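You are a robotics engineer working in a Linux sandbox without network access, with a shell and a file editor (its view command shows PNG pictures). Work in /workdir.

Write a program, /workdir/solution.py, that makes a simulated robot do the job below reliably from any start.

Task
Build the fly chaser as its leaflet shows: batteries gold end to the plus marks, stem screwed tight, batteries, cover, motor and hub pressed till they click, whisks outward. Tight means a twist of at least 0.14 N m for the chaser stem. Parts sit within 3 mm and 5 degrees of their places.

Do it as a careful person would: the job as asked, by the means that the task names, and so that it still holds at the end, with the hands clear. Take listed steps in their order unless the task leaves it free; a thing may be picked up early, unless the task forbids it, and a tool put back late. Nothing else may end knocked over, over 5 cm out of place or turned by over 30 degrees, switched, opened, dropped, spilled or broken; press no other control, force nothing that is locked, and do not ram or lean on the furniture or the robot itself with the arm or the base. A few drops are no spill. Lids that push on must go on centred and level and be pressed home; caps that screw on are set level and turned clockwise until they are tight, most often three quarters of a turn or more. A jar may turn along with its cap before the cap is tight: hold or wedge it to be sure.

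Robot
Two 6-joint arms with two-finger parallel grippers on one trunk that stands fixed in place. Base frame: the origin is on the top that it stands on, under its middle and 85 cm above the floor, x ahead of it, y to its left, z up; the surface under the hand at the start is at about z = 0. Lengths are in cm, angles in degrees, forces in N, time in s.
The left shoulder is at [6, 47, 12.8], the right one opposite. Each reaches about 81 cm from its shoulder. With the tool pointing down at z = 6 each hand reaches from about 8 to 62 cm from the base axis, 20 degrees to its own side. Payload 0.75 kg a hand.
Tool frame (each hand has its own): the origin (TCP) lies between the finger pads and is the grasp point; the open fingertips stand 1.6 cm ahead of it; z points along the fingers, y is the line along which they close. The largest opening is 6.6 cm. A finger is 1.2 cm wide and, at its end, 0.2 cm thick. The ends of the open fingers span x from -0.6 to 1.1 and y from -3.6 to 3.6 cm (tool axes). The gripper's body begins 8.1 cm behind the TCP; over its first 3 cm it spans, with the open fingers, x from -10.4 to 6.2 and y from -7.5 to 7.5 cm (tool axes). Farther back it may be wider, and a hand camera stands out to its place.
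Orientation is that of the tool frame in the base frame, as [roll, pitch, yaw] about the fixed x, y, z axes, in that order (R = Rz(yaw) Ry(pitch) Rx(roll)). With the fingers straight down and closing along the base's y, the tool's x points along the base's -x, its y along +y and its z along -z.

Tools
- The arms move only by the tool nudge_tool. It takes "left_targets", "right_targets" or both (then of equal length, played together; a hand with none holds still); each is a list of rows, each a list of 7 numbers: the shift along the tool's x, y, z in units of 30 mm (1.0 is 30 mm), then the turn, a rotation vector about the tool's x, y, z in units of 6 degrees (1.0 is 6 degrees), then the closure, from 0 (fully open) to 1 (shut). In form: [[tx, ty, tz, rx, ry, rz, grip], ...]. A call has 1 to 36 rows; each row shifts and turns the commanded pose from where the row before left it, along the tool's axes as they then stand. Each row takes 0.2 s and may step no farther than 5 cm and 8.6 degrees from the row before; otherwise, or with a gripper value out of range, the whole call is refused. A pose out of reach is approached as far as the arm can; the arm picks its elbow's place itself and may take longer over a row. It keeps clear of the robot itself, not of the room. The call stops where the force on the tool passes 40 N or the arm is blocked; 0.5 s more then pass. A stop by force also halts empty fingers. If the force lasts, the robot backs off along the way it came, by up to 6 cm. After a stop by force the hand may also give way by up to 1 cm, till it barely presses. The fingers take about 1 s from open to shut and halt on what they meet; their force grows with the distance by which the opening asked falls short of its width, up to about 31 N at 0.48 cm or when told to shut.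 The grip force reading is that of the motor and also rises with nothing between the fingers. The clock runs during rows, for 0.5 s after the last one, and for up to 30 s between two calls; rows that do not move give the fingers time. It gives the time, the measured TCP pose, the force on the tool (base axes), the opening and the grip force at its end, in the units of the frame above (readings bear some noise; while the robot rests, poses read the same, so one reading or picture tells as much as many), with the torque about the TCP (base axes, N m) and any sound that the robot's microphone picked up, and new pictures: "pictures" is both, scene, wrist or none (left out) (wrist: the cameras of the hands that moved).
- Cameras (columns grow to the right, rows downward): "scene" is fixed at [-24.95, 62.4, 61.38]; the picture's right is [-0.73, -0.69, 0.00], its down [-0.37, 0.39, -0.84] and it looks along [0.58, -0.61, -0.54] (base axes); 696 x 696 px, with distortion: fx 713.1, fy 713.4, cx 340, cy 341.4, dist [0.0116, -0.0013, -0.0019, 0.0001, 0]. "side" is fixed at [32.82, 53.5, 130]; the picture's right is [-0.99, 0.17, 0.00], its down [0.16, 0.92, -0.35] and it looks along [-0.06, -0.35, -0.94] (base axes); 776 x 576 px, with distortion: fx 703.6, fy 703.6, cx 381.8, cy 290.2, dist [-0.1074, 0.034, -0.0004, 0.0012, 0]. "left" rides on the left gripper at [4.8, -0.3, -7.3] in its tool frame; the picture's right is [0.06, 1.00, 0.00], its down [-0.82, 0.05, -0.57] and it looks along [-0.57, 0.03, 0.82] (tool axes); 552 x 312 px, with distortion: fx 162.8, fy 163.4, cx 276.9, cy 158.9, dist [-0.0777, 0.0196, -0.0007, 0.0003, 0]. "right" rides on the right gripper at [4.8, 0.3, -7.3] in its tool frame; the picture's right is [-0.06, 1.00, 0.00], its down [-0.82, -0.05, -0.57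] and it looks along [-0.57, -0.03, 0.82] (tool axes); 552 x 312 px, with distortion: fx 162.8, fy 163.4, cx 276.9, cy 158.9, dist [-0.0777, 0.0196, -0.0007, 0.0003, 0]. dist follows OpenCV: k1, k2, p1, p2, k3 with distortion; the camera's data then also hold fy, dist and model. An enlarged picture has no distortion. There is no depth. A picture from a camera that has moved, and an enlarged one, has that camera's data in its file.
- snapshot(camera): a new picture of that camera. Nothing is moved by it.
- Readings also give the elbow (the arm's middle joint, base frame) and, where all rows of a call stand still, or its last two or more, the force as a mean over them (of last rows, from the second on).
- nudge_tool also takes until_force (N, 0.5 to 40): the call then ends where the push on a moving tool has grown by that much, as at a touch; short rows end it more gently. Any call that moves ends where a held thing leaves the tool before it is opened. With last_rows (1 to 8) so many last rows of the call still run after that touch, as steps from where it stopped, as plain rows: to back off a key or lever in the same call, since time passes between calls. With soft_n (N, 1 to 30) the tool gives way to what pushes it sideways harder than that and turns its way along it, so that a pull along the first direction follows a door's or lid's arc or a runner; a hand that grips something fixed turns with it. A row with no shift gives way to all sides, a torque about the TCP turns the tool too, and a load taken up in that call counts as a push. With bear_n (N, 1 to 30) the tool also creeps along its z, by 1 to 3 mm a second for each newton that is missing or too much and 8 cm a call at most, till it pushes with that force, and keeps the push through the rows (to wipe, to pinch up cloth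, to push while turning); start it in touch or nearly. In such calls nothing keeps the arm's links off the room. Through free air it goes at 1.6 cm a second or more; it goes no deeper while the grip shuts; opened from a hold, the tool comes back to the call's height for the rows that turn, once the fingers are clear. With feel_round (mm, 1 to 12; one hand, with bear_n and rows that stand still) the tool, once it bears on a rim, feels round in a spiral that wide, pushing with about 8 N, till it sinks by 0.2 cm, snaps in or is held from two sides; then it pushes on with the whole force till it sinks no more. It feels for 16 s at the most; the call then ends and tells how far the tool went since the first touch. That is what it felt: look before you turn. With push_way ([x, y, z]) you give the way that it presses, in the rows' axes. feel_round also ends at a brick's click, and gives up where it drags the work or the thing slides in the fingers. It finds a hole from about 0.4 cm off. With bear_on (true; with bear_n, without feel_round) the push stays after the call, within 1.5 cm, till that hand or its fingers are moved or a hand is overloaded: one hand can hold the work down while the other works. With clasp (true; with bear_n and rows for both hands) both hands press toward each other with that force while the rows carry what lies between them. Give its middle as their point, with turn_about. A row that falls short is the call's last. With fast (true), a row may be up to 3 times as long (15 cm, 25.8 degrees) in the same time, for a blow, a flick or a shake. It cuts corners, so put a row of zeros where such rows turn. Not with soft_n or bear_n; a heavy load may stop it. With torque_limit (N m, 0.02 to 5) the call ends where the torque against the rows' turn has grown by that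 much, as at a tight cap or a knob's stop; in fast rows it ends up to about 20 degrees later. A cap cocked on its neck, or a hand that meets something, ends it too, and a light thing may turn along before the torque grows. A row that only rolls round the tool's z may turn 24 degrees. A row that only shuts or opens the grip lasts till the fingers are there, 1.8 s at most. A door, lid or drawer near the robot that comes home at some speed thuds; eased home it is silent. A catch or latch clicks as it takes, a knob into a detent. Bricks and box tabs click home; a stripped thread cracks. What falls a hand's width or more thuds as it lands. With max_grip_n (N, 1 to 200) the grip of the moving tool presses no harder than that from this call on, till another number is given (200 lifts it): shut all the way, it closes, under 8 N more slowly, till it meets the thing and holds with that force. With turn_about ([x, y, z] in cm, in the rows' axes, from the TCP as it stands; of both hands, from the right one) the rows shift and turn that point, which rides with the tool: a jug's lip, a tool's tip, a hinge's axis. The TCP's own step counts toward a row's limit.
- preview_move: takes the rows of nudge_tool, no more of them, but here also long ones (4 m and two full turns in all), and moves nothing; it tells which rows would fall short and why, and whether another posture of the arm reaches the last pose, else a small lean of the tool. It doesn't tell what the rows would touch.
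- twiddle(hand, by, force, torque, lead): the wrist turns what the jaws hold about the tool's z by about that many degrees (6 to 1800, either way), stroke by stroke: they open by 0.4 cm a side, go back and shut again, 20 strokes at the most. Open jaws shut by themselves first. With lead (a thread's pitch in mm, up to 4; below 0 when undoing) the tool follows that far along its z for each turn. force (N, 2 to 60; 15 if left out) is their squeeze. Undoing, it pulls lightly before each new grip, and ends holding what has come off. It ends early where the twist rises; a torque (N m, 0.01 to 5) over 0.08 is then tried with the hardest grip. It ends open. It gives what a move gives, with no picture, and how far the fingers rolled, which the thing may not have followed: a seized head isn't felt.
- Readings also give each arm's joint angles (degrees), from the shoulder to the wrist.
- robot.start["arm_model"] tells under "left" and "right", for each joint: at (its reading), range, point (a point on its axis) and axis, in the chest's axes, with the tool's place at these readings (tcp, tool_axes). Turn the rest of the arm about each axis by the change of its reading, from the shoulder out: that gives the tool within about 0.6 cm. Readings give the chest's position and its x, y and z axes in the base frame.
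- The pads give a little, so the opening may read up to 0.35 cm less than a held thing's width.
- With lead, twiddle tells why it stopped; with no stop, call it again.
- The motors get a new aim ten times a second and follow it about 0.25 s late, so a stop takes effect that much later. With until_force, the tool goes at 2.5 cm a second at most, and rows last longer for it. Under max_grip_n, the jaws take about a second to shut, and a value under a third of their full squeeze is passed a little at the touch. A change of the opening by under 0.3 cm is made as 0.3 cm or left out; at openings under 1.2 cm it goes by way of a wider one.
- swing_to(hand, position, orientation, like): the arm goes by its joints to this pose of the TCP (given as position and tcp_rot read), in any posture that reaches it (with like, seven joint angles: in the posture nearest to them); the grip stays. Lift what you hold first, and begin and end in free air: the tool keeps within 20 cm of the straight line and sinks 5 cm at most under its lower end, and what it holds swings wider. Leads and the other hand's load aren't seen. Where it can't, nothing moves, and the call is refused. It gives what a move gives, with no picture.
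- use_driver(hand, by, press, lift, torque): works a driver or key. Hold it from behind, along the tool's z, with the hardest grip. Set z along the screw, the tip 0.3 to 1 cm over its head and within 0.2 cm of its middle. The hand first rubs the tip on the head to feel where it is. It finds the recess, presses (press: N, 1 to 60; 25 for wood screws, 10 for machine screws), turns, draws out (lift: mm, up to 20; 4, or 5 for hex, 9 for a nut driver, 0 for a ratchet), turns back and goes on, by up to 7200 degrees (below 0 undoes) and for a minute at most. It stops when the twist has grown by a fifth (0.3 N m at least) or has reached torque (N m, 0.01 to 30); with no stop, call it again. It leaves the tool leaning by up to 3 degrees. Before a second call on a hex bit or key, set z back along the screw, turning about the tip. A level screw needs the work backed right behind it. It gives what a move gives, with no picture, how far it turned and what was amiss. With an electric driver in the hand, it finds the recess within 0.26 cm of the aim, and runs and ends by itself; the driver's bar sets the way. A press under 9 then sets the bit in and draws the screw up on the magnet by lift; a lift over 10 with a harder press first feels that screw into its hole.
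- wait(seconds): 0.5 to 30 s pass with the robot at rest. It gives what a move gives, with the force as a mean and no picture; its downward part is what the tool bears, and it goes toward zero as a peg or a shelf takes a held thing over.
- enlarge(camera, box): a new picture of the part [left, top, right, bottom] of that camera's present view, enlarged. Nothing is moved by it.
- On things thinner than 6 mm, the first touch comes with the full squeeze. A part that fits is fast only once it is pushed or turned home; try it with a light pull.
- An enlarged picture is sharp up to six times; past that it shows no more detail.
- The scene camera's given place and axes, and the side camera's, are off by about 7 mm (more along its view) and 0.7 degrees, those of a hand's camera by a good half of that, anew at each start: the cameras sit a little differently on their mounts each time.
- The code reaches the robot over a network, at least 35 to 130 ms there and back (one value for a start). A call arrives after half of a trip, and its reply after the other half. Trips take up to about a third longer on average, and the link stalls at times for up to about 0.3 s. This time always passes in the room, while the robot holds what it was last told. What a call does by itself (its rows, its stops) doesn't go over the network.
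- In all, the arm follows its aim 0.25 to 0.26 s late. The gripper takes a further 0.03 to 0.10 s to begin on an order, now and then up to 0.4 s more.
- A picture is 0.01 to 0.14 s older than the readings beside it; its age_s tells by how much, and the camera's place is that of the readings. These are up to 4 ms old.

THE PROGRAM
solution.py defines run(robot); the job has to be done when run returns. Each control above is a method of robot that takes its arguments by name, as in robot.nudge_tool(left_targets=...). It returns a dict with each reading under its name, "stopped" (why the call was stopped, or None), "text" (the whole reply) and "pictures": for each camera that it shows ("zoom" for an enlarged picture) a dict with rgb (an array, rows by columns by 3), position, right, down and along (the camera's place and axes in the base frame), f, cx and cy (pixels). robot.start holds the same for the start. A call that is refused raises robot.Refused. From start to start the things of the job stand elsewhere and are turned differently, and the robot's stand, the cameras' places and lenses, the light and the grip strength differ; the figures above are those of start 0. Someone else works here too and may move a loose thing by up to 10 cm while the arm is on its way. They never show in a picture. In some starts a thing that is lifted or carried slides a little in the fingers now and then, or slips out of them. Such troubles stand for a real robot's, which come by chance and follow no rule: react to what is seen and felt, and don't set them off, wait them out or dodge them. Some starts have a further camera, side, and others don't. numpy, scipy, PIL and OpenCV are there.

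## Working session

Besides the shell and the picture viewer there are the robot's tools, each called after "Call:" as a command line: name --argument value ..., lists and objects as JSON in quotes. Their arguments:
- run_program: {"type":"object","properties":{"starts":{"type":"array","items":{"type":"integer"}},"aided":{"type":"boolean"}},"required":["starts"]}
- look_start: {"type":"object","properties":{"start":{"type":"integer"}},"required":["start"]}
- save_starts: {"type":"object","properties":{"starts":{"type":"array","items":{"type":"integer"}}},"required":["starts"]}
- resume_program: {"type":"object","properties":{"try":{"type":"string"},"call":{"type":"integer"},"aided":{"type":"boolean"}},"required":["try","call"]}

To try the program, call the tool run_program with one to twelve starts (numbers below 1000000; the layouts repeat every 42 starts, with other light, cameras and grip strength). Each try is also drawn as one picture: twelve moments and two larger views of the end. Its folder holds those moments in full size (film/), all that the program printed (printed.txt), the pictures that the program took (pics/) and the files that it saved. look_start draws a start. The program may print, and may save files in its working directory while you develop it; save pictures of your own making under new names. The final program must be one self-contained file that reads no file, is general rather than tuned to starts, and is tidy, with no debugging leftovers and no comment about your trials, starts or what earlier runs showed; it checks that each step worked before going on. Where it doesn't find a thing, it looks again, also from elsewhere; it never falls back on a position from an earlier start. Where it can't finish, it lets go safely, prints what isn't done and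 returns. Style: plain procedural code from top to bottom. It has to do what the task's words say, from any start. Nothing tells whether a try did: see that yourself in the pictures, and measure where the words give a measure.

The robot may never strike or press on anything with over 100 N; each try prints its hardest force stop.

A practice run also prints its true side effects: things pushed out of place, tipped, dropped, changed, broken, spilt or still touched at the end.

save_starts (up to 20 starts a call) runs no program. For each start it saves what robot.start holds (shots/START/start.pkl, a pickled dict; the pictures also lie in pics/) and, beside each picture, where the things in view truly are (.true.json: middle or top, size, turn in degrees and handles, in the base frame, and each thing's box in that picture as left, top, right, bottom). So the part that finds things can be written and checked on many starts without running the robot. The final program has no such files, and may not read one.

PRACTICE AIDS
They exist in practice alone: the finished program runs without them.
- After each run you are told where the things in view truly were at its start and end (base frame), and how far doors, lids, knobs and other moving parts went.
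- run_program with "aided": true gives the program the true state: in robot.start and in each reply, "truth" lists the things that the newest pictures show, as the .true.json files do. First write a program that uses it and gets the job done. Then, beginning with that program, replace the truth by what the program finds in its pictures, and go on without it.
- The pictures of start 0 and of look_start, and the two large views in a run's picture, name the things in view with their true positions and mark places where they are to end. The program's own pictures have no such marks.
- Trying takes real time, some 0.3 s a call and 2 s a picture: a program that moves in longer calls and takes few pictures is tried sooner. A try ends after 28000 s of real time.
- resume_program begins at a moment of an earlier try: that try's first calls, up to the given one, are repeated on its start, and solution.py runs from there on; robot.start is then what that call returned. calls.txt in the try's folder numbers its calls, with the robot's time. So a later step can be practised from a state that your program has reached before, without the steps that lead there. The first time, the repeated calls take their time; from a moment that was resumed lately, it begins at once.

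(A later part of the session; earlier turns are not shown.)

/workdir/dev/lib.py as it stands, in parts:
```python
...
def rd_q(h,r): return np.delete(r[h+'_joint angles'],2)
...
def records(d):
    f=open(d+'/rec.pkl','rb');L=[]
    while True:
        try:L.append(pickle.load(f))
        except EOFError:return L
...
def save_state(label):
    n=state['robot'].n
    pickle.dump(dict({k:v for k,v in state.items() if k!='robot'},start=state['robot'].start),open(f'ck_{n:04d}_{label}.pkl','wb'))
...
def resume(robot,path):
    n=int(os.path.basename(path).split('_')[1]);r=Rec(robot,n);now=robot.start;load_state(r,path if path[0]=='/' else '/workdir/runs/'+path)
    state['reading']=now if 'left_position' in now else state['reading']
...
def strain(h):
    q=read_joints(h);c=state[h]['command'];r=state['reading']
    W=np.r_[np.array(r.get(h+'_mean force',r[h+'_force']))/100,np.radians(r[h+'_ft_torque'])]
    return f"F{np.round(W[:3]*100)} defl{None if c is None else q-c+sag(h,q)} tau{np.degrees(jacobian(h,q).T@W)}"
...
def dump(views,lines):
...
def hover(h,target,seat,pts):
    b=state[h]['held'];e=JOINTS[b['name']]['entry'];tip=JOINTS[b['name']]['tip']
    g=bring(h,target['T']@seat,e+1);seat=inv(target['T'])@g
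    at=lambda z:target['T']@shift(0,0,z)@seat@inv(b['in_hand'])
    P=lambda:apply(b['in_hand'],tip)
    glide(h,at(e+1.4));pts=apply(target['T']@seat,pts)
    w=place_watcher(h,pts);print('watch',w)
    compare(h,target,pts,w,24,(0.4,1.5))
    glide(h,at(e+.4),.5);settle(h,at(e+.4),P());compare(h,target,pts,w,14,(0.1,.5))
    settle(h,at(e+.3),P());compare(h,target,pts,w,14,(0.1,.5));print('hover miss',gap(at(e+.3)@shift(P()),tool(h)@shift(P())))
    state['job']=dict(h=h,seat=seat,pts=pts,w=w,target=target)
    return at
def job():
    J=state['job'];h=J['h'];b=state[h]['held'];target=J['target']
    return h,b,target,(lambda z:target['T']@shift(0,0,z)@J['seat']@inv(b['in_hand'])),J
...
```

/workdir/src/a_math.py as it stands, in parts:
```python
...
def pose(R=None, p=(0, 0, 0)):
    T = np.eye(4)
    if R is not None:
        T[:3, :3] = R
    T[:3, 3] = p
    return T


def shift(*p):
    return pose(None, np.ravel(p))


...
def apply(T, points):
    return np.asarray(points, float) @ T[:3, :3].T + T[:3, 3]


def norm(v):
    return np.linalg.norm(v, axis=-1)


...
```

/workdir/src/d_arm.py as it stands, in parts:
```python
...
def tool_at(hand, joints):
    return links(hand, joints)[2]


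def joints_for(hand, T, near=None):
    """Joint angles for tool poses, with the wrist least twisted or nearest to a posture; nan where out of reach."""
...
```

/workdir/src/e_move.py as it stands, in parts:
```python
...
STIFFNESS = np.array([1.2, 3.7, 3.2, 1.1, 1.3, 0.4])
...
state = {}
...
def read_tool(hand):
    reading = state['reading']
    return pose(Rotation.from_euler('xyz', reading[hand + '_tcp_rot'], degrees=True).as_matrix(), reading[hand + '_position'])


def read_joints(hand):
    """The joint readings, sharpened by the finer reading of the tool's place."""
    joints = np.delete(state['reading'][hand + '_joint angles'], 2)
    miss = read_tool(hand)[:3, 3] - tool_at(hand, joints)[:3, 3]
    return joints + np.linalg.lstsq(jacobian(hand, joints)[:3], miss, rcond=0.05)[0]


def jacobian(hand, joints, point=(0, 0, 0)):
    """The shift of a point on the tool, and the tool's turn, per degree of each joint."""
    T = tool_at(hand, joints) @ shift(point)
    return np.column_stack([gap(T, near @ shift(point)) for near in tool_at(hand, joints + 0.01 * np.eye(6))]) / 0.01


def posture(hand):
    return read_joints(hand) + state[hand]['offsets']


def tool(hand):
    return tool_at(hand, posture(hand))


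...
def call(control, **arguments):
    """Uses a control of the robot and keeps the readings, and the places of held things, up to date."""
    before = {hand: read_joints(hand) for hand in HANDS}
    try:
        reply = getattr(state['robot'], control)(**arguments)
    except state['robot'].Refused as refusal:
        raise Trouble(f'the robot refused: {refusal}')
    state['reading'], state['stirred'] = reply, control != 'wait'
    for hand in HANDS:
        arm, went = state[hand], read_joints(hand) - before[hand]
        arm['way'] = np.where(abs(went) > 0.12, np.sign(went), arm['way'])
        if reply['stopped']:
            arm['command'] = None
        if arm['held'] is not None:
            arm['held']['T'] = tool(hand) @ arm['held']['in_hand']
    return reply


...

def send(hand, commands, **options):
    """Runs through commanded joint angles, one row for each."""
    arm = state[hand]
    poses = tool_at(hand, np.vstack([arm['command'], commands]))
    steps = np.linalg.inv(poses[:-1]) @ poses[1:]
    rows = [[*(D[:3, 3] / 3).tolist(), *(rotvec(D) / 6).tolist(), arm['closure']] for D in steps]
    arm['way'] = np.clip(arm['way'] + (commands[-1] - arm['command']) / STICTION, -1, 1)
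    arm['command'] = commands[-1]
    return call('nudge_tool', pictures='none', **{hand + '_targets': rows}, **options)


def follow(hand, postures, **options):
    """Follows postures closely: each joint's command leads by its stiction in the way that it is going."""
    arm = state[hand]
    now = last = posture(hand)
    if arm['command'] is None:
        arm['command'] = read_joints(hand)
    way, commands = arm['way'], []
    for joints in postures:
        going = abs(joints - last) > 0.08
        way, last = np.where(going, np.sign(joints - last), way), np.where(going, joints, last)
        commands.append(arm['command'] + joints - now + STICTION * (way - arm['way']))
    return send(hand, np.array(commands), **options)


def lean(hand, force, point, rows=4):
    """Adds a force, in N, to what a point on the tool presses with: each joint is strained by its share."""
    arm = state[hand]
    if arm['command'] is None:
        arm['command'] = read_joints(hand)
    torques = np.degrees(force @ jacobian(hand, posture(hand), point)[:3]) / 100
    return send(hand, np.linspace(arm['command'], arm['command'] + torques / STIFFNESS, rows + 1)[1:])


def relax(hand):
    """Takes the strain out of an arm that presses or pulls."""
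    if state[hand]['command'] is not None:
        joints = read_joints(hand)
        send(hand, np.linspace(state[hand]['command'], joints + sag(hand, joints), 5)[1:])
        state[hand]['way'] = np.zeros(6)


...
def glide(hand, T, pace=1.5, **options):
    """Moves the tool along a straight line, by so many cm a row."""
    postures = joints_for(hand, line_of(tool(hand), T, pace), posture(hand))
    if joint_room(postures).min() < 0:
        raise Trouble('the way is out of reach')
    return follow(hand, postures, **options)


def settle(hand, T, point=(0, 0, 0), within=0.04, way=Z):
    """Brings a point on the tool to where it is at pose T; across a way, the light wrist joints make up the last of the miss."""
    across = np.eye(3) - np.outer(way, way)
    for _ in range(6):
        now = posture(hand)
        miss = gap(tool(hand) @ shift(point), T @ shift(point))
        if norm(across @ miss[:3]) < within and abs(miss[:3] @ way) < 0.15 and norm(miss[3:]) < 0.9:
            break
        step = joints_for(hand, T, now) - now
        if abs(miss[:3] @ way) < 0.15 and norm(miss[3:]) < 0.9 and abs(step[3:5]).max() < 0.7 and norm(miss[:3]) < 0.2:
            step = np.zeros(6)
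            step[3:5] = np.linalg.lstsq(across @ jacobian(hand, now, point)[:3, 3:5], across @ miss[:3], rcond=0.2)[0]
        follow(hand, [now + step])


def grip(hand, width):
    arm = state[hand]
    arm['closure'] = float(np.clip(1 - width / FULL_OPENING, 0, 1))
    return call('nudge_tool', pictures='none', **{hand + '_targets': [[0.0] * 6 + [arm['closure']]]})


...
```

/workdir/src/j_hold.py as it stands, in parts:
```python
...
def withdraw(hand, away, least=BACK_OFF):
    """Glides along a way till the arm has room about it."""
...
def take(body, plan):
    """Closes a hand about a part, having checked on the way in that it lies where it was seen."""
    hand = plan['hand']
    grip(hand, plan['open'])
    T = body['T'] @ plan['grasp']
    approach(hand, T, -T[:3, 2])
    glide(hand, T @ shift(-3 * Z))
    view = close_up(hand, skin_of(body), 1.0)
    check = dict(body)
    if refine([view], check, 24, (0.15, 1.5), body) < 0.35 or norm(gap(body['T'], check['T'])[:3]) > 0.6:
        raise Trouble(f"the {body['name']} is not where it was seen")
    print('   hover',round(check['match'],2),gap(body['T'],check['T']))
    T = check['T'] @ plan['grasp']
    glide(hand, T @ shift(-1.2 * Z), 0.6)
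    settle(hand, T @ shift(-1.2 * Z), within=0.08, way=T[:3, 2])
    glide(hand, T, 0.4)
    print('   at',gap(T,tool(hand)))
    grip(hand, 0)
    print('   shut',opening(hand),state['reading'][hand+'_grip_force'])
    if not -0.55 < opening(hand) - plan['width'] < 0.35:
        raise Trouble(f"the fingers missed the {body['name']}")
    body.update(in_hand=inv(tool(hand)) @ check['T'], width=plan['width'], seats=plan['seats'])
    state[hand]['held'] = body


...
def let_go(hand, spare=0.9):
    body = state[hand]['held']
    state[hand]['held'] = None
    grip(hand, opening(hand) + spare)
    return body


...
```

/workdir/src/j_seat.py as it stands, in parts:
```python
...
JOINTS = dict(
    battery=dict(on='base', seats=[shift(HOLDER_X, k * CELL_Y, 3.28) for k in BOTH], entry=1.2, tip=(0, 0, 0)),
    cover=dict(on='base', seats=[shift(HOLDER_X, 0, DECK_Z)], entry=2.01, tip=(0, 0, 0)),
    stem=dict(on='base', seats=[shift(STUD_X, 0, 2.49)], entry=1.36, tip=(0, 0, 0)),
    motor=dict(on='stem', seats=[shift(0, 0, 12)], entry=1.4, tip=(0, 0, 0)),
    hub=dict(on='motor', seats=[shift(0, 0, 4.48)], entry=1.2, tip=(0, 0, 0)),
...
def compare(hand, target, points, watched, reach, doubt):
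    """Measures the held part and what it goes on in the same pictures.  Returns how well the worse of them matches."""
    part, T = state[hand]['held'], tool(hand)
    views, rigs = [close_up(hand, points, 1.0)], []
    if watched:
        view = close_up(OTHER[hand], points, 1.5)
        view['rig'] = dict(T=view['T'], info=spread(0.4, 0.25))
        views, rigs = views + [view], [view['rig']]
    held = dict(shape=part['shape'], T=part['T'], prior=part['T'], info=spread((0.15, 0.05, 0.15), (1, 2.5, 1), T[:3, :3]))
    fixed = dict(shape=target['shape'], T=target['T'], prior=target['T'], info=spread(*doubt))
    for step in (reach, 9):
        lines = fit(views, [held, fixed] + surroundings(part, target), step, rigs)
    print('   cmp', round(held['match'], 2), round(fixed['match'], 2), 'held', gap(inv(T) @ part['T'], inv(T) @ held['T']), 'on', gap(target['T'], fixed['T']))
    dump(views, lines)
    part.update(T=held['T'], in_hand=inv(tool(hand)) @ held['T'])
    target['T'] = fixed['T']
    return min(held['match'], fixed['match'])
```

Call:
resume_program --try "026_start18" --call 269 --aided true

```text
start 18: the program ran to its end; ended at 322 s after 66 calls; force stops 0; side effects: fly cover is still touched; picture: runs/028_start18/film.png
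truly, at the start (base frame, cm): fly chaser base middle [29.7, 2.5, 2.9], turned 115.0 degrees; pink fly whisk middle [32.2, 22.4, 2.4], turned -90.0 degrees; pink fly whisk middle [43.5, 20.4, 0.9], turned -70.0 degrees; chaser battery middle [23.1, 35.1, 0.7], turned -14.0 degrees; chaser battery middle [24.8, 21.6, 1.7], turned -89.0 degrees; battery cover middle [23.1, -15.7, 2.8], turned -27.0 degrees; chaser stem middle [37.7, -14.0, 7.5], turned 90.0 degrees; motor head middle [40.3, 5.4, 2.4], turned -134.0 degrees; red rotor hub middle [23.0, -24.9, 1.6], turned 140.0 degrees; market dial scale pan middle [62.9, 24.2, 20.3], slid to -0.0 (shut 0.0, open 1.6); cookie can lid middle [26.8, 39.2, 0.2], turned 93.0 degrees; market dial scale middle [62.6, 24.3, 8.5], turned -101.0 degrees; small parts board middle [32.2, 1.0, 1.6], turned -90.0 degrees; label printer roll cover middle [58.3, 42.0, 10.4], turned to -0.0 degrees (shut 0.0, open 100.0); label printer middle [53.2, 42.0, 5.1], turned -90.0 degrees; empty cookie can middle [27.0, 49.0, 5.0], turned 90.0 degrees
truly, at the end (base frame, cm): fly chaser base middle [29.7, 2.5, 2.9], turned 115.0 degrees; pink fly whisk middle [32.2, 22.4, 2.4], turned -90.0 degrees; pink fly whisk middle [43.6, 20.4, 0.9], turned -70.0 degrees; chaser battery middle [32.4, 0.4, 4.1], turned 115.0 degrees; chaser battery middle [29.5, -0.9, 4.1], turned 114.0 degrees; battery cover middle [30.9, 0.2, 10.6], turned 114.0 degrees; chaser stem middle [37.7, -14.0, 7.5], turned 90.0 degrees; motor head middle [40.3, 5.4, 2.4], turned -134.0 degrees; red rotor hub middle [23.0, -24.9, 1.6], turned 140.0 degrees; small parts board middle [32.2, 1.0, 1.6], turned -90.0 degrees; fly chaser leaflet middle [56.8, -9.6, 13.3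], turned -92.0 degrees; market dial scale middle [62.6, 24.3, 8.5], turned -101.0 degrees; market dial scale pan middle [62.9, 24.2, 20.3], slid to -0.0 (shut 0.0, open 1.6); cookie can lid middle [26.8, 39.3, 0.2], turned 92.0 degrees; label printer print button middle [51.0, 39.5, 7.8], slid to -0.0 (shut 0.0, open 0.2); label printer middle [53.2, 42.0, 5.1], turned -90.0 degrees
truly, parts that move: market dial scale pan slides from 0 (shut) to 16 (open) mm: -0 at the start, -0 to -0 on the way, -0 at the end; label printer roll cover turns from 0 (shut) to 100 (open) degrees: -0 at the start, -0 to -0 on the way, -0 at the end; label printer print button slides from 0 (shut) to 2 (open) mm: -0 at the start, -0 to -0 on the way, -0 at the end
```

```bash
cd /workdir; python -c "
import pickle,numpy as np
np.set_printoptions(precision=2,suppress=True,linewidth=200)
for l,g,q in pickle.load(open('runs/028_start18/loop.pkl','rb')):print(l,g[:3],g[3:].round(1),q)"
```

```text
zero [0.   0.01 0.  ] [0. 0. 0.] [0. 0. 0. 0. 0. 0.]
zero [0.   0.02 0.  ] [0. 0. 0.] [ 0.1  0.  -0.1  0.   0.   0. ]
zero [0.   0.03 0.  ] [0. 0. 0.] [ 0.1  0.  -0.1  0.   0.   0. ]
zero [-0.01  0.03  0.  ] [ 0.  -0.1 -0. ] [ 0.1  0.  -0.1  0.   0.   0. ]
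zero [-0.01  0.04  0.  ] [ 0.  -0.1 -0. ] [ 0.1  0.1 -0.1  0.   0.   0. ]
zero [-0.01  0.05  0.  ] [ 0.  -0.1 -0. ] [ 0.1  0.1 -0.2  0.   0.   0. ]
zero [-0.01  0.06  0.  ] [ 0.  -0.1 -0. ] [ 0.1  0.1 -0.2  0.   0.   0. ]
zero [-0.02  0.06 -0.01] [ 0.  -0.1 -0. ] [ 0.1  0.1 -0.2  0.   0.   0. ]
tiny [-0.02  0.1  -0.01] [ 0.  -0.1 -0. ] [ 0.1  0.1 -0.2  0.   0.   0. ]
tiny [-0.02  0.11 -0.01] [ 0.  -0.1 -0. ] [ 0.1  0.1 -0.2  0.   0.   0. ]
tiny [-0.02  0.11 -0.01] [ 0.  -0.1 -0. ] [ 0.1  0.1 -0.2  0.   0.   0. ]
tiny [-0.03  0.12 -0.02] [ 0.  -0.1 -0. ] [ 0.1  0.1 -0.3  0.   0.   0. ]
tiny [-0.03  0.12 -0.02] [ 0.  -0.1 -0. ] [ 0.1  0.2 -0.3  0.   0.   0. ]
tiny [-0.03  0.13 -0.03] [ 0.  -0.1 -0. ] [ 0.1  0.2 -0.3  0.   0.   0. ]
tiny [-0.03  0.13 -0.03] [ 0.  -0.1 -0. ] [ 0.1  0.2 -0.3  0.   0.   0. ]
tiny [-0.04  0.14 -0.03] [ 0.  -0.1 -0. ] [ 0.1  0.2 -0.3  0.   0.   0. ]
j4+1 [-0.04  0.14 -0.04] [ 0.  -0.1 -0. ] [ 0.1  0.2 -0.3  0.   0.   0. ]
j4+1 [-0.04  0.15 -0.05] [ 0.  -0.1 -0. ] [ 0.2  0.2 -0.3  0.   0.   0.1]
j4+1 [-0.05  0.15 -0.06] [ 0.  -0.1 -0. ] [ 0.2  0.2 -0.3  0.   0.   0.1]
j4+1 [-0.06  0.09 -0.3 ] [-0.1  0.   0. ] [ 0.2  0.2  0.2  0.  -0.3  0.1]
j4+1 [-0.06  0.09 -0.31] [-0.1  0.   0. ] [ 0.2  0.2  0.2  0.  -0.3  0.1]
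j4+1 [-0.19 -0.11 -0.28] [-0.7  0.3  0. ] [0.2 0.2 0.1 0.  0.5 0.1]
j4+1 [-0.19 -0.1  -0.28] [-0.7  0.3  0. ] [0.2 0.2 0.1 0.  0.5 0.1]
j4-1 [-0.19 -0.09 -0.27] [-0.7  0.3  0. ] [0.2 0.2 0.1 0.  0.5 0.1]
j4-1 [-0.19 -0.09 -0.27] [-0.7  0.3  0. ] [0.2 0.2 0.  0.  0.5 0.1]
j4-1 [-0.14 -0.02 -0.09] [-0.5  0.2  0. ] [ 0.2  0.2 -0.3  0.   0.6  0.1]
j4-1 [-0.14 -0.01 -0.08] [-0.4  0.2  0. ] [ 0.2  0.2 -0.3  0.   0.6  0.1]
j4-1 [-0.06  0.22 -0.27] [ 0.2 -0.  -0. ] [ 0.2  0.3  0.1  0.1 -0.4  0.1]
j4-1 [-0.07  0.21 -0.28] [ 0.1  0.  -0. ] [ 0.2  0.3  0.1  0.1 -0.4  0.1]
j4-1 [-0.07  0.21 -0.29] [ 0.1  0.  -0. ] [ 0.2  0.2  0.1  0.1 -0.4  0.1]
j3+1 [-0.12  0.14 -0.29] [-0.1  0.2  0. ] [ 0.2  0.3  0.1  0.1 -0.2  0.1]
j3+1 [-0.11  0.16 -0.29] [-0.   0.1  0. ] [ 0.2  0.3  0.1  0.1 -0.2  0.1]
j3+1 [-0.11  0.17 -0.28] [-0.   0.1  0. ] [ 0.2  0.3  0.1  0.1 -0.2  0.1]
j3+1 [-0.21  0.21 -0.3 ] [0.1 0.4 0.1] [ 0.2  0.3  0.1  0.3 -0.2  0.1]
j3+1 [-0.23  0.17 -0.29] [0.  0.4 0.1] [ 0.2  0.3  0.   0.3 -0.1  0.1]
j3+1 [-0.23  0.18 -0.28] [0.1 0.4 0.1] [ 0.2  0.3  0.   0.3 -0.1  0.1]
j3+1 [-0.23  0.19 -0.27] [0.1 0.4 0.1] [ 0.2  0.3  0.   0.4 -0.1  0.1]
j3-1 [-0.23  0.2  -0.26] [0.1 0.4 0.1] [ 0.2  0.3  0.   0.4 -0.1  0.1]
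j3-1 [-0.19  0.23 -0.03] [0.2 0.3 0.1] [ 0.2  0.3 -0.5  0.4  0.1  0.1]
j3-1 [-0.19  0.24 -0.03] [0.2 0.3 0.1] [ 0.2  0.3 -0.5  0.4  0.1  0.1]
j3-1 [-0.2   0.3  -0.04] [0.3 0.3 0.1] [ 0.2  0.3 -0.5  0.4  0.   0.1]
j3-1 [-0.2   0.3  -0.04] [0.3 0.3 0.1] [ 0.2  0.3 -0.5  0.4  0.   0.1]
j3-1 [-0.19  0.3  -0.05] [0.3 0.3 0.1] [ 0.2  0.3 -0.5  0.4  0.   0.1]
j3-1 [-0.18  0.32 -0.05] [0.5 0.2 0.1] [ 0.2  0.3 -0.5  0.4  0.   0.1]
down [-0.14  0.38 -0.05] [0.6 0.2 0.1] [ 0.2  0.3 -0.5  0.4 -0.2  0.1]
down [-0.14  0.37 -0.08] [0.6 0.2 0.1] [ 0.2  0.3 -0.5  0.4 -0.2  0.1]
down [-0.12  0.39 -0.2 ] [0.6 0.2 0.1] [ 0.2  0.4 -0.3  0.4 -0.5  0.1]
down [-0.12  0.38 -0.22] [0.6 0.2 0.1] [ 0.2  0.4 -0.3  0.4 -0.5  0.1]
down [-0.1   0.41 -0.33] [0.6 0.2 0.1] [ 0.2  0.4  0.   0.4 -0.8  0.1]
down [-0.08  0.41 -0.53] [ 0.5  0.1 -0. ] [ 0.2  0.4  0.3  0.3 -1.1  0.1]
down [ 0.06  0.34 -0.74] [ 0.3 -0.3 -0. ] [ 0.2  0.4  0.7 -0.1 -1.5  0.1]
down [ 0.05  0.31 -1.06] [ 0.2 -0.2 -0. ] [ 0.2  0.4  1.3 -0.1 -2.   0.1]
down [ 0.04  0.3  -1.07] [ 0.2 -0.2 -0. ] [ 0.2  0.4  1.3 -0.1 -2.   0.1]
down [ 0.07  0.31 -1.15] [ 0.3 -0.3 -0. ] [ 0.2  0.4  1.4 -0.1 -2.2  0.1]
down [ 0.03  0.27 -1.47] [ 0.1 -0.2 -0. ] [ 0.2  0.4  2.  -0.1 -2.6  0.1]
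down [ 0.05  0.32 -1.47] [ 0.2 -0.2 -0. ] [ 0.2  0.4  2.  -0.2 -2.7  0.1]
down [ 0.05  0.32 -1.48] [ 0.2 -0.2 -0. ] [ 0.2  0.4  2.1 -0.2 -2.8  0.1]
down [ 0.07  0.36 -1.52] [ 0.3 -0.3 -0. ] [ 0.2  0.4  2.1 -0.2 -2.9  0.1]
down [ 0.08  0.37 -1.52] [ 0.3 -0.3 -0. ] [ 0.2  0.4  2.2 -0.2 -3.   0.1]
down [ 0.1   0.41 -1.53] [ 0.4 -0.4 -0. ] [ 0.2  0.4  2.2 -0.2 -3.1  0.1]
down [ 0.08  0.38 -1.55] [ 0.3 -0.3 -0. ] [ 0.2  0.4  2.2 -0.2 -3.   0.1]
down [ 0.07  0.4  -1.63] [ 0.3 -0.3 -0. ] [ 0.2  0.4  2.3 -0.2 -3.2  0.1]
down [ 0.04  0.36 -1.81] [ 0.2 -0.2 -0. ] [ 0.2  0.5  2.6 -0.1 -3.4  0.1]
down [ 0.08  0.38 -1.98] [ 0.3 -0.3 -0. ] [ 0.2  0.5  2.9 -0.1 -3.8  0.1]
```

```bash
cd /workdir; cat > dev/aim.py <<'E'
exec(open('/workdir/dev/lib.py').read())
L=records(glob.glob(f'/workdir/runs/{sys.argv[1]}*')[0]);h=sys.argv[2];a,b=int(sys.argv[3]),int(sys.argv[4])
C=None
for i,(n,k,r) in list(enumerate(L))[a:b]:
    if 'left_position' not in r: continue
    q=rd_q(h,r)
    W=np.r_[np.array(r.get(h+'_mean force',r[h+'_force']))/100,np.radians(r[h+'_ft_torque'])]
    tau=np.degrees(jacobian(h,q).T@W)
    if C is None: C=tool_at(h,q-sag(h,q));q0=q;c0=joints_for(h,C,q);a0=q-tau/STIFFNESS
    else:
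      for row in k.get(h+'_targets',[]): C=C@pose(rot(np.array(row[3:6])*6),np.array(row[:3])*3)
    print(i,'cmd',(joints_for(h,C,q)-c0)[:5].round(1),'q',(q-q0)[:5],'aim',(q-tau/STIFFNESS-a0)[:5].round(1))
E
python dev/aim.py 028 right 16 70
```

```text
16 cmd [0. 0. 0. 0. 0.] q [0. 0. 0. 0. 0.] aim [0. 0. 0. 0. 0.]
17 cmd [ 0. -0.  0. -0. -0.] q [0. 0. 0. 0. 0.] aim [-0.1  0.   0.  -0.1  0. ]
18 cmd [0. 0. 0. 0. 0.] q [0. 0. 0. 0. 0.] aim [ 0.   0.1  0.1 -0.   0.1]
19 cmd [ 0.  -0.   0.  -0.   0.1] q [0. 0. 0. 0. 0.] aim [0.  0.3 0.7 0.  1.2]
20 cmd [ 0.  -0.   0.  -0.   0.2] q [0.1 0.  0.  0.  0. ] aim [ 0.   0.4  0.6 -0.   0.8]
21 cmd [ 0.  -0.   0.  -0.   0.3] q [0.1 0.  0.  0.  0. ] aim [0.3 0.3 0.6 0.1 0.9]
22 cmd [ 0.  -0.   0.  -0.   0.4] q [ 0.1  0.   0.5  0.  -0.3] aim [-0.   0.6  1.9 -0.1  2.3]
23 cmd [ 0.  -0.   0.  -0.   0.5] q [ 0.1  0.   0.5  0.  -0.3] aim [-0.   0.4  1.8 -0.1  2.3]
24 cmd [ 0.  -0.   0.  -0.   0.6] q [0.1 0.  0.4 0.  0.5] aim [ 0.1 -0.2  0.1  0.  -0.1]
25 cmd [ 0.  -0.   0.  -0.   0.7] q [0.1 0.  0.4 0.  0.5] aim [-0.2 -0.1  0.5 -0.1  0.9]
26 cmd [ 0.  -0.   0.  -0.   0.6] q [0.1 0.  0.4 0.  0.5] aim [ 0.2 -0.2  0.4  0.   0.8]
27 cmd [ 0.  -0.   0.  -0.   0.5] q [0.1 0.  0.3 0.  0.5] aim [-0.2  0.1  0.5 -0.1  0.9]
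28 cmd [ 0.  -0.   0.  -0.   0.4] q [0.1 0.  0.  0.  0.6] aim [-0.  -0.3 -0.6 -0.  -0.4]
29 cmd [ 0.  -0.   0.  -0.   0.3] q [0.1 0.  0.  0.  0.6] aim [ 0.1 -0.3 -0.6  0.1 -0.4]
30 cmd [ 0.  -0.   0.  -0.   0.2] q [ 0.1  0.1  0.4  0.1 -0.4] aim [0.1 0.6 1.7 0.1 2. ]
31 cmd [ 0.  -0.   0.  -0.   0.1] q [ 0.1  0.1  0.4  0.1 -0.4] aim [0.1 0.5 1.7 0.1 2.1]
32 cmd [ 0. -0.  0. -0. -0.] q [ 0.1  0.   0.4  0.1 -0.4] aim [-0.4  0.1  1.  -0.1  0.8]
33 cmd [ 0.  -0.   0.   0.1  0. ] q [ 0.1  0.1  0.4  0.1 -0.2] aim [-0.3 -0.1  0.2 -0.  -0.5]
34 cmd [ 0.  -0.   0.   0.2  0. ] q [ 0.1  0.1  0.4  0.1 -0.2] aim [0.1 0.2 0.7 0.1 0.4]
35 cmd [ 0.  -0.   0.   0.3  0. ] q [ 0.1  0.1  0.4  0.1 -0.2] aim [0.1 0.3 0.7 0.1 0.3]
36 cmd [ 0.  -0.   0.   0.4  0. ] q [ 0.1  0.1  0.4  0.3 -0.2] aim [-0.1  0.1  0.7  0.2  0.5]
37 cmd [ 0.  -0.   0.   0.5  0. ] q [ 0.1  0.1  0.3  0.3 -0.1] aim [-0.3 -0.2 -0.2  0.2 -0.7]
38 cmd [ 0.  -0.   0.   0.6  0. ] q [ 0.1  0.1  0.3  0.3 -0.1] aim [ 0.1 -0.2 -0.1  0.4 -0.6]
39 cmd [ 0.  -0.   0.   0.7  0. ] q [ 0.1  0.1  0.3  0.4 -0.1] aim [ 0.4 -0.2 -0.1  0.5 -0.5]
40 cmd [ 0.  -0.   0.   0.6  0. ] q [ 0.1  0.1  0.3  0.4 -0.1] aim [ 0.1 -0.2  0.   0.5 -0.3]
41 cmd [ 0.  -0.   0.   0.5  0. ] q [ 0.1  0.1 -0.2  0.4  0.1] aim [ 0.2 -0.2 -0.9  0.5 -1.1]
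42 cmd [ 0.  -0.   0.   0.4  0. ] q [ 0.1  0.1 -0.2  0.4  0.1] aim [-0.3 -0.1 -0.7  0.3 -0.9]
43 cmd [ 0.  -0.   0.   0.3  0. ] q [ 0.1  0.1 -0.2  0.4  0. ] aim [-0.1  0.3  0.1  0.3  0.4]
44 cmd [ 0.  -0.   0.   0.2  0. ] q [ 0.1  0.1 -0.2  0.4  0. ] aim [0.2 0.3 0.  0.5 0.3]
45 cmd [ 0.  -0.   0.   0.1  0. ] q [ 0.1  0.1 -0.2  0.4  0. ] aim [0.  0.2 0.1 0.4 0.5]
46 cmd [ 0. -0.  0. -0. -0.] q [ 0.1  0.1 -0.2  0.4  0. ] aim [-0.3  0.5  0.6  0.3  1.4]
47 cmd [ 0.  -0.   0.2 -0.  -0.2] q [ 0.1  0.1 -0.2  0.4 -0.2] aim [0.  0.8 0.9 0.4 1.6]
48 cmd [ 0.  -0.   0.4 -0.  -0.4] q [ 0.1  0.1 -0.2  0.4 -0.2] aim [-0.1  0.6  0.7  0.3  1.2]
49 cmd [ 0.  -0.   0.6 -0.  -0.6] q [ 0.1  0.2  0.   0.4 -0.5] aim [-0.4  0.7  1.1  0.2  1.4]
50 cmd [ 0.  -0.   0.8 -0.  -0.8] q [ 0.1  0.2  0.   0.4 -0.5] aim [0.1 0.7 1.  0.4 1.2]
51 cmd [ 0. -0.  1. -0. -1.] q [ 0.1  0.2  0.3  0.4 -0.8] aim [-0.   0.8  1.5  0.4  1.2]
52 cmd [ 0.  -0.   1.2 -0.  -1.2] q [ 0.1  0.2  0.6  0.3 -1.1] aim [-0.   0.7  1.7  0.2  0.8]
53 cmd [ 0.  -0.   1.4 -0.  -1.3] q [ 0.1  0.2  1.  -0.1 -1.5] aim [ 0.1  0.7  2.2 -0.2  0.7]
54 cmd [ 0.  -0.   1.5 -0.  -1.5] q [ 0.1  0.2  1.6 -0.1 -2. ] aim [-0.1  0.6  2.8 -0.3  0.4]
55 cmd [ 0.  -0.   1.7 -0.  -1.7] q [ 0.1  0.2  1.6 -0.1 -2. ] aim [ 0.3  0.7  2.7 -0.1 -0.1]
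56 cmd [ 0.   0.   1.9 -0.  -1.9] q [ 0.1  0.2  1.7 -0.1 -2.2] aim [ 0.2  0.7  3.  -0.2  0.2]
57 cmd [ 0.   0.   2.1 -0.  -2.1] q [ 0.1  0.2  2.3 -0.1 -2.6] aim [ 0.1  0.4  3.2 -0.2 -0.8]
58 cmd [ 0.   0.   2.3 -0.  -2.3] q [ 0.1  0.2  2.3 -0.2 -2.7] aim [ 0.1  0.8  3.6 -0.3 -0.5]
59 cmd [ 0.   0.   2.4 -0.  -2.5] q [ 0.1  0.2  2.4 -0.2 -2.8] aim [ 0.3  0.6  3.4 -0.2 -1. ]
60 cmd [ 0.   0.   2.6 -0.  -2.7] q [ 0.1  0.2  2.4 -0.2 -2.9] aim [ 0.2  0.5  3.4 -0.2 -1. ]
61 cmd [ 0.   0.   2.8 -0.  -2.8] q [ 0.1  0.2  2.5 -0.2 -3. ] aim [-0.3  0.4  3.  -0.5 -2.1]
62 cmd [ 0.  0.  3. -0. -3.] q [ 0.1  0.2  2.5 -0.2 -3.1] aim [ 0.2  0.4  3.  -0.2 -2.2]
63 cmd [ 0.   0.1  3.1 -0.  -3.2] q [ 0.1  0.2  2.5 -0.2 -3. ] aim [ 0.3  0.6  3.4 -0.1 -1.5]
64 cmd [ 0.   0.1  3.3  0.  -3.4] q [ 0.1  0.2  2.6 -0.2 -3.2] aim [-0.1  0.7  3.7 -0.3 -1.4]
65 cmd [ 0.   0.1  3.5  0.  -3.6] q [ 0.1  0.3  2.9 -0.1 -3.4] aim [-0.1  0.8  4.  -0.2 -1.4]
66 cmd [ 0.   0.1  3.6  0.  -3.7] q [ 0.1  0.3  3.2 -0.1 -3.8] aim [-0.   0.7  4.3 -0.2 -1.8]
```

```bash
cd /workdir; cat > solution.py <<'E'
exec(open('/workdir/dev/lib.py').read())
def run(robot):
    resume(robot,glob.glob('/workdir/runs/026_start18/ck*hover*')[0]);h='right'
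    glide(h,shift(0,0,10)@tool(h));glide(h,shift(0,0,-1.5)@tool(h));call('wait',seconds=2)
    D={}
    def rows(v,n,**k):
        call('nudge_tool',pictures='none',right_targets=[[*(np.array(v[:3])/3/n).tolist(),0,0,0,1.0]]*n+[[0]*6+[1.0]],**k)
        state[h]['command']=joints_for(h,tool_at(h,state[h]['command'])@shift(v),state[h]['command'])
    def sw(v):
        T=tool_at(h,state[h]['command'])@shift(v);c=joints_for(h,T,state[h]['command']);state[h]['command']=c
        call('swing_to', hand=h, position=T[:3, 3].tolist(), like=np.insert(c, 2, 0).tolist(),orientation=Rotation.from_matrix(T[:3, :3]).as_euler('xyz', degrees=True).tolist())
    for l,f in (('one',lambda:rows((0,0,.1),1)),('35',lambda:rows((0,0,.1),35)),('8',lambda:rows((0,0,.1),8)),('until',lambda:rows((0,0,.1),1,until_force=39)),('swing',lambda:sw((0,0,.1)))):
        T0=read_tool(h);P=[]
        for k in range(14):
            f();P.append(gap(T0,read_tool(h)))
        print(l,state['reading']['t']);print((np.array(P)[:,:5].T*np.array([[100],[100],[100],[10],[10]])).round().astype(int))
E
```

```text
(no output)
```

Call:
resume_program --try "026_start18" --call 269 --aided true

```text
start 18: the program ran to its end; ended at 441 s after 73 calls; force stops 0; side effects: fly cover is still touched; picture: runs/029_start18/film.png
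truly, at the start (base frame, cm): fly chaser base middle [29.7, 2.5, 2.9], turned 115.0 degrees; pink fly whisk middle [32.2, 22.4, 2.4], turned -90.0 degrees; pink fly whisk middle [43.5, 20.4, 0.9], turned -70.0 degrees; chaser battery middle [23.1, 35.1, 0.7], turned -14.0 degrees; chaser battery middle [24.8, 21.6, 1.7], turned -89.0 degrees; battery cover middle [23.1, -15.7, 2.8], turned -27.0 degrees; chaser stem middle [37.7, -14.0, 7.5], turned 90.0 degrees; motor head middle [40.3, 5.4, 2.4], turned -134.0 degrees; red rotor hub middle [23.0, -24.9, 1.6], turned 140.0 degrees; market dial scale pan middle [62.9, 24.2, 20.3], slid to -0.0 (shut 0.0, open 1.6); cookie can lid middle [26.8, 39.2, 0.2], turned 93.0 degrees; market dial scale middle [62.6, 24.3, 8.5], turned -101.0 degrees; small parts board middle [32.2, 1.0, 1.6], turned -90.0 degrees; label printer roll cover middle [58.3, 42.0, 10.4], turned to -0.0 degrees (shut 0.0, open 100.0); label printer middle [53.2, 42.0, 5.1], turned -90.0 degrees; empty cookie can middle [27.0, 49.0, 5.0], turned 90.0 degrees
truly, at the end (base frame, cm): fly chaser base middle [29.7, 2.5, 2.9], turned 115.0 degrees; pink fly whisk middle [32.2, 22.4, 2.4], turned -90.0 degrees; pink fly whisk middle [43.6, 20.4, 0.9], turned -70.0 degrees; chaser battery middle [32.4, 0.4, 4.1], turned 115.0 degrees; chaser battery middle [29.5, -0.9, 4.1], turned 114.0 degrees; battery cover middle [30.8, 0.2, 9.1], turned 115.0 degrees; chaser stem middle [37.7, -14.0, 7.5], turned 90.0 degrees; motor head middle [40.3, 5.4, 2.4], turned -134.0 degrees; red rotor hub middle [23.0, -24.9, 1.6], turned 140.0 degrees; small parts board middle [32.2, 1.0, 1.6], turned -90.0 degrees; fly chaser leaflet middle [56.8, -9.6, 13.3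], turned -92.0 degrees; market dial scale middle [62.6, 24.3, 8.5], turned -101.0 degrees; market dial scale pan middle [62.9, 24.2, 20.3], slid to -0.0 (shut 0.0, open 1.6); cookie can lid middle [26.8, 39.3, 0.2], turned 92.0 degrees; label printer print button middle [51.0, 39.5, 7.8], slid to -0.0 (shut 0.0, open 0.2); label printer middle [53.2, 42.0, 5.1], turned -90.0 degrees
truly, parts that move: market dial scale pan slides from 0 (shut) to 16 (open) mm: -0 at the start, -0 to -0 on the way, -0 at the end; label printer roll cover turns from 0 (shut) to 100 (open) degrees: -0 at the start, -0 to -0 on the way, -0 at the end; label printer print button slides from 0 (shut) to 2 (open) mm: -0 at the start, -0 to -0 on the way, -0 at the end
one 274.2
[[   0    2    3    2    1    0    0   -3   -3    0   -2    0   -1   -1]
 [   1    6    7    9    8    7    6    3    4   10    4    8    8   12]
 [   1    2  -11  -25  -25  -36  -65  -85  -84  -83 -112 -117 -116 -121]
 [   0    3    3    3    3    2    0    0    0    2    0    1    1    2]
 [  -1   -1   -1   -1   -1   -1   -1    0    0   -1    0    0    0   -1]]
35 383.1
[[ -3  -5  -8  -9 -12 -13 -13 -13 -13 -13 -13 -16 -16 -17]
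 [ -3  -8  -9 -10  -8  -8 -10 -10  -8  -8  -8 -10 -10 -10]
 [  5  13  17  24  31  36  40  43  47  50  52  55  56  57]
 [  0   1   1   1   3   3   3   4   4   4   4   4   4   4]
 [  0   0   0   0  -1  -1  -2  -1  -1  -1  -2  -2  -2  -2]]
8 416.4
[[  1   6   5   7   6   7   9   5   6   6   8   7   8   9]
 [  1  10   3  10   6   7  10   6   6   6  10   9  10  11]
 [ -3 -18 -30 -30 -41 -41 -43 -76 -76 -75 -82 -84 -93 -96]
 [  0   3   1   3   1   1   3   0   1   1   1   1   3   3]
 [  0  -1   0  -1   0   0  -1   0   0   0   0   0  -1  -1]]
until 430.1
[[   4    5    1    2    2    2    1    2    3    4    5    2    1    1]
 [   6    9    4    5    5    7    7    3    4    7   10    3    2    3]
 [ -12  -16  -37  -38  -39  -55  -68 -100 -113 -113 -111 -147 -148 -148]
 [   0    1    0    0    0    0    0   -3   -1    0    0   -1   -2   -2]
 [   0    0    0    0    0    0    0    1    0    0   -1    0    1    1]]
swing 440.9
[[  10   13   14   12   11   14   10   10   10   12   10   10   14   13]
 [  16   20   19   21   20   21   19   16   16   19   18   18   26   26]
 [-136 -141 -152 -161 -168 -178 -192 -211 -214 -215 -236 -238 -239 -240]
 [   4    5    5    5    5    5    5    4    4    5    5    5    6    6]
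 [  -2   -3   -3   -3   -3   -3   -3   -2   -2   -3   -3   -3   -4   -4]]
```

```bash
cd /workdir; cat runs/029_start18/printed.txt
```

```text
one 274.2
[[   0    2    3    2    1    0    0   -3   -3    0   -2    0   -1   -1]
 [   1    6    7    9    8    7    6    3    4   10    4    8    8   12]
 [   1    2  -11  -25  -25  -36  -65  -85  -84  -83 -112 -117 -116 -121]
 [   0    3    3    3    3    2    0    0    0    2    0    1    1    2]
 [  -1   -1   -1   -1   -1   -1   -1    0    0   -1    0    0    0   -1]]
35 383.1
[[ -3  -5  -8  -9 -12 -13 -13 -13 -13 -13 -13 -16 -16 -17]
 [ -3  -8  -9 -10  -8  -8 -10 -10  -8  -8  -8 -10 -10 -10]
 [  5  13  17  24  31  36  40  43  47  50  52  55  56  57]
 [  0   1   1   1   3   3   3   4   4   4   4   4   4   4]
 [  0   0   0   0  -1  -1  -2  -1  -1  -1  -2  -2  -2  -2]]
8 416.4
[[  1   6   5   7   6   7   9   5   6   6   8   7   8   9]
 [  1  10   3  10   6   7  10   6   6   6  10   9  10  11]
 [ -3 -18 -30 -30 -41 -41 -43 -76 -76 -75 -82 -84 -93 -96]
 [  0   3   1   3   1   1   3   0   1   1   1   1   3   3]
 [  0  -1   0  -1   0   0  -1   0   0   0   0   0  -1  -1]]
until 430.1
[[   4    5    1    2    2    2    1    2    3    4    5    2    1    1]
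 [   6    9    4    5    5    7    7    3    4    7   10    3    2    3]
 [ -12  -16  -37  -38  -39  -55  -68 -100 -113 -113 -111 -147 -148 -148]
 [   0    1    0    0    0    0    0   -3   -1    0    0   -1   -2   -2]
 [   0    0    0    0    0    0    0    1    0    0   -1    0    1    1]]
swing 440.9
[[  10   13   14   12   11   14   10   10   10   12   10   10   14   13]
 [  16   20   19   21   20   21   19   16   16   19   18   18   26   26]
 [-136 -141 -152 -161 -168 -178 -192 -211 -214 -215 -236 -238 -239 -240]
 [   4    5    5    5    5    5    5    4    4    5    5    5    6    6]
 [  -2   -3   -3   -3   -3   -3   -3   -2   -2   -3   -3   -3   -4   -4]]
```

```bash
cd /workdir; cat > solution.py <<'E'
exec(open('/workdir/dev/lib.py').read())
def run(robot):
    resume(robot,glob.glob('/workdir/runs/026_start18/ck*hover*')[0]);h='right'
    glide(h,shift(0,0,8)@tool(h));relax(h);call('wait',seconds=2)
    rng=np.random.default_rng(0);c0=state[h]['command'].copy()
    W=np.array([0,0,0,1,1,0.]);A=np.array([.6,1.2,-1.6,1,1,.8])
    modes=dict(plain=(W,[0,0]),fast=(W,[.8,-.7,.6,-.5,.4,-.3,.2,-.1,0,0]),slow=(W,np.r_[np.repeat([.7,-.55,.4,-.3,.2,-.1],2),0,0]),
       allfast=(A,np.r_[np.linspace(1.2,0,16)*(-1)**np.arange(16),0]),allslow=(A,np.r_[np.repeat(np.linspace(1,0,12)*(-1)**np.arange(12),2),0]))
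    for l,(w,seq) in modes.items():
        E=[];P=[]
        for k in range(12):
            c=c0+rng.uniform(-.3,.3,6)*(w!=0)
            send(h,c+np.array(seq)[:,None]*w);q=read_joints(h);E.append(q-c+sag(h,q));P.append(gap(tool_at(h,c-sag(h,c)),read_tool(h))[:3])
        print(l,round(state['reading']['t']),'mean',np.mean(E,0),'std',np.std(E,0),'tcp std',np.std(P,0),flush=True)
E
```

```text
(no output)
```

Call:
resume_program --try "026_start18" --call 269 --aided true

```text
start 18: the program crashed; ended at 336 s after 37 calls; force stops 0; side effects: none; picture: runs/030_start18/film.png
truly, at the start (base frame, cm): fly chaser base middle [29.7, 2.5, 2.9], turned 115.0 degrees; pink fly whisk middle [32.2, 22.4, 2.4], turned -90.0 degrees; pink fly whisk middle [43.5, 20.4, 0.9], turned -70.0 degrees; chaser battery middle [23.1, 35.1, 0.7], turned -14.0 degrees; chaser battery middle [24.8, 21.6, 1.7], turned -89.0 degrees; battery cover middle [23.1, -15.7, 2.8], turned -27.0 degrees; chaser stem middle [37.7, -14.0, 7.5], turned 90.0 degrees; motor head middle [40.3, 5.4, 2.4], turned -134.0 degrees; red rotor hub middle [23.0, -24.9, 1.6], turned 140.0 degrees; market dial scale pan middle [62.9, 24.2, 20.3], slid to -0.0 (shut 0.0, open 1.6); cookie can lid middle [26.8, 39.2, 0.2], turned 93.0 degrees; market dial scale middle [62.6, 24.3, 8.5], turned -101.0 degrees; small parts board middle [32.2, 1.0, 1.6], turned -90.0 degrees; label printer roll cover middle [58.3, 42.0, 10.4], turned to -0.0 degrees (shut 0.0, open 100.0); label printer middle [53.2, 42.0, 5.1], turned -90.0 degrees; empty cookie can middle [27.0, 49.0, 5.0], turned 90.0 degrees
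truly, at the end (base frame, cm): fly chaser base middle [29.7, 2.5, 2.9], turned 115.0 degrees; pink fly whisk middle [32.2, 22.4, 2.4], turned -90.0 degrees; pink fly whisk middle [43.6, 20.4, 0.9], turned -70.0 degrees; chaser battery middle [32.4, 0.4, 4.1], turned 115.0 degrees; chaser battery middle [29.5, -0.9, 4.1], turned 114.0 degrees; battery cover middle [34.8, -2.2, 5.4], turned 135.0 degrees; chaser stem middle [37.7, -14.0, 7.5], turned 90.0 degrees; motor head middle [40.3, 5.4, 2.4], turned -134.0 degrees; red rotor hub middle [23.0, -24.9, 1.6], turned 140.0 degrees; small parts board middle [32.2, 1.0, 1.6], turned -90.0 degrees; fly chaser leaflet middle [56.8, -9.6, 13.3], turned -92.0 degrees; market dial scale middle [62.6, 24.3, 8.5], turned -101.0 degrees; market dial scale pan middle [62.9, 24.2, 20.3], slid to -0.0 (shut 0.0, open 1.6); cookie can lid middle [26.8, 39.3, 0.2], turned 92.0 degrees; label printer print button middle [51.0, 39.5, 7.8], slid to -0.0 (shut 0.0, open 0.2); label printer middle [53.2, 42.0, 5.1], turned -90.0 degrees
truly, parts that move: market dial scale pan slides from 0 (shut) to 16 (open) mm: -0 at the start, -0 to -0 on the way, -0 at the end; label printer roll cover turns from 0 (shut) to 100 (open) degrees: -0 at the start, -0 to -0 on the way, -0 at the end; label printer print button slides from 0 (shut) to 2 (open) mm: -0 at the start, -0 to -0 on the way, -0 at the end
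plain 272 mean [ 0.03  0.15 -0.25  0.02  0.06  0.1 ] std [0.02 0.02 0.18 0.17 0.26 0.  ] tcp std [0.08 0.06 0.1 ]
fast 303 mean [ 0.03  0.15 -0.12 -0.12 -0.02  0.08] std [0.01 0.01 0.19 0.08 0.2  0.04] tcp std [0.04 0.04 0.1 ]
Traceback (most recent call last):
  File "solution.py", line 13, in run
    send(h,c+np.array(seq)[:,None]*w);q=read_joints(h);E.append(q-c+sag(h,q));P.append(gap(tool_at(h,c-sag(h,c)),read_tool(h))[:3])
    ~~~~^^^^^^^^^^^^^^^^^^^^^^^^^^^^^
  File "/workdir/src/e_move.py", line 92, in send
    poses = tool_at(hand, np.vstack([arm['command'], commands]))
                          ~~~~~~~~~^^^^^^^^^^^^^^^^^^^^^^^^^^^^
ValueError: all the input array dimensions except for the concatenation axis must match exactly, but along dimension 1, the array at index 0 has size 1 and the array at index 1 has size 6
```

```bash
cd /workdir; python - <<'E'
import re
s=open('src/e_move.py').read()
a=s.index('def settle(');b=s.index('def grip(')
s=s[:a]+'''def miss_of(hand, T, point):
    return gap(tool(hand) @ shift(point), T @ shift(point))


def settle(hand, T, point=(0, 0, 0), within=0.15):
    """Glides to a pose and makes up for what the soft joints fall short by."""
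    glide(hand, T, 0.8)
    for _ in range(3):
        miss = miss_of(hand, T, point)
        if norm(miss[:3]) < 2 * within and norm(miss[3:]) < 0.9:
            break
        follow(hand, [joints_for(hand, T, posture(hand))])


def creep(hand, T, point, way, within, most=0.9):
    """Inches along a way till a point on the tool is as far as at pose T, while the light wrist joints steer it.

    Gives up when the command has run so many cm ahead of the tool.  Returns whether it got there."""
    across, lead, before = np.eye(3) - np.outer(way, way), 0.0, None
    for _ in range(24):
        miss = miss_of(hand, T, point)[:3]
        ahead = miss @ way
        lead, before = lead if before is None else max(lead + ahead - before, 0), ahead
        if (ahead < 0.08 and norm(across @ miss) < within) or lead > most:
            break
        stride = 0.2 if ahead >= 0.08 else 0.0
        J = jacobian(hand, posture(hand), point)
        step = np.linalg.solve(J, np.r_[stride * way, 0, 0, 0])
        step[3:5] += 0.7 * np.linalg.lstsq(across @ J[:3, 3:5], across @ miss, rcond=0.15)[0].clip(-0.5, 0.5)
        lead += stride
        send(hand, [command_of(hand) + step])
        trace.append((round(ahead * 100), *(across @ miss * 100)[:2].round().astype(int).tolist()))  # debug
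    note('creep', trace); trace.clear()  # debug
    return ahead < 0.08


'''+s[b:]
s=s.replace('''def send(hand, commands, **options):
    """Runs through commanded joint angles, one row for each."""
    arm = state[hand]
    poses = tool_at(hand, np.vstack([arm['command'], commands]))''','''def command_of(hand):
    """The joint angles that the arm is told to hold; after a stop they are the measured ones."""
    if state[hand]['command'] is None:
        state[hand]['command'] = read_joints(hand)
    return state[hand]['command']


def send(hand, commands, **options):
    """Runs through commanded joint angles, one row for each."""
    arm = state[hand]
    poses = tool_at(hand, np.vstack([command_of(hand), commands]))''')
s=s.replace('''    if arm['command'] is None:
        arm['command'] = read_joints(hand)
    way, commands''','''    way, commands''').replace("commands.append(arm['command'] + joints","commands.append(command_of(hand) + joints")
s=s.replace('''    arm = state[hand]
    if arm['command'] is None:
        arm['command'] = read_joints(hand)
    torques''','''    torques''').replace("np.linspace(arm['command'], arm['command'] + torques / STIFFNESS, rows + 1)[1:]","command_of(hand) + np.linspace(0, torques / STIFFNESS, rows + 1)[1:]")
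s=s.replace('''    state['reading'], state['stirred'] = reply, control != 'wait'
''','''    state['reading'], state['stirred'] = reply, control != 'wait'
    state['heard'] = state.get('heard', '') + (reply.get('heard') or '')
    if reply['stopped'] or reply.get('heard'): note(control, extra(reply))  # debug
''')
open('src/e_move.py','w').write(s)

s=open('src/j_hold.py').read()
s=s.replace('''    glide(hand, T @ shift(-1.2 * Z), 0.6)
    settle(hand, T @ shift(-1.2 * Z), within=0.08, way=T[:3, 2])
    glide(hand, T, 0.4)
''','''    settle(hand, T @ shift(-1.8 * Z))
    creep(hand, T, 1.5 * Z, T[:3, 2], 0.12)
''')
s=re.sub(r"print\('   (\w+)',(.*)\)\n",r"note('\1',\2)  # debug\n",s)
open('src/j_hold.py','w').write(s)
s=open('src/j_seat.py').read()
s=re.sub(r"print\('   (\w+)',(.*)\)\n",r"note('\1',\2)  # debug\n",s).replace("dump(views, lines)","dump(views, lines)  # debug")
open('src/j_seat.py','w').write(s)
s=open('src/h_room.py').read()
s=re.sub(r"print\('cal',(.*)\)\n",r"note('cal',\1)  # debug\n",s)
open('src/h_room.py','w').write(s)
s=open('dev/lib.py').read()
s+='''
trace=[]
_log=[None]
def note(*a):
    if _log[0] is None:_log[0]=open('log.txt','w') if '/runs/' in os.getcwd() else sys.stdout
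    print(getattr(state.get('robot'),'n',''),*[round(float(x),2) if isinstance(x,(float,np.floating)) else x for x in a],file=_log[0],flush=True)
def extra(r): return {k:(v[:90] if isinstance(v,str) else v) for k,v in r.items() if not k.startswith(('left','right','chest','stopped ')) and k not in('text','t','truth','pictures','stops so far') and v}
def enter(h,at,J):
    b=state[h]['held'];e=JOINTS[b['name']]['entry'];P=lambda:apply(b['in_hand'],JOINTS[b['name']]['tip']);way=-J['target']['T'][:3,2]
    settle(h,at(e+1.1),P());compare(h,J['target'],J['pts'],J['w'],14,(0.1,.5))
    creep(h,at(e+.3),P(),way,.05)
    ok=creep(h,at(e-.45),P(),way,1)
    compare(h,J['target'],J['pts'],J['w'],20,(0.1,.5))
    note('ENTER',ok,gap(J['target']['T']@J['seat'],b['T']));return ok
def press(h,at,J,n=7,step=4):
    b=state[h]['held'];P=apply(b['in_hand'],JOINTS[b['name']]['tip']);way=-J['target']['T'][:3,2];state['heard']=''
    creep(h,at(0),P,way,1,.6)
    for k in range(n):
        note(miss_of(h,at(0),P),strain(h)[:17])
        if state['heard'] or state['reading']['stopped']:break
        lean(h,step*way,P)
    relax(h);compare(h,J['target'],J['pts'],J['w'],20,(0.2,2));note('seat miss',gap(J['target']['T']@J['seat'],b['T']))
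'''
s=s.replace('''    glide(h,at(e+.4),.5);settle(h,at(e+.4),P());compare(h,target,pts,w,14,(0.1,.5))
    settle(h,at(e+.3),P());compare(h,target,pts,w,14,(0.1,.5));print('hover miss',gap(at(e+.3)@shift(P()),tool(h)@shift(P())))
''','')
open('dev/lib.py','w').write(s)
E
cat > solution.py <<'E'
exec(open('/workdir/dev/lib.py').read())
def run(robot):
    resume(robot,glob.glob('/workdir/runs/026_start18/ck*hover*')[0])
    h,b,target,at,J=job()
    for k in range(4):
        glide(h,at(4));ok=enter(h,at,J)
    if ok:
        press(h,at,J);let_go(h);withdraw(h,Z);save_state('cover')
E
```

```text
(no output)
```

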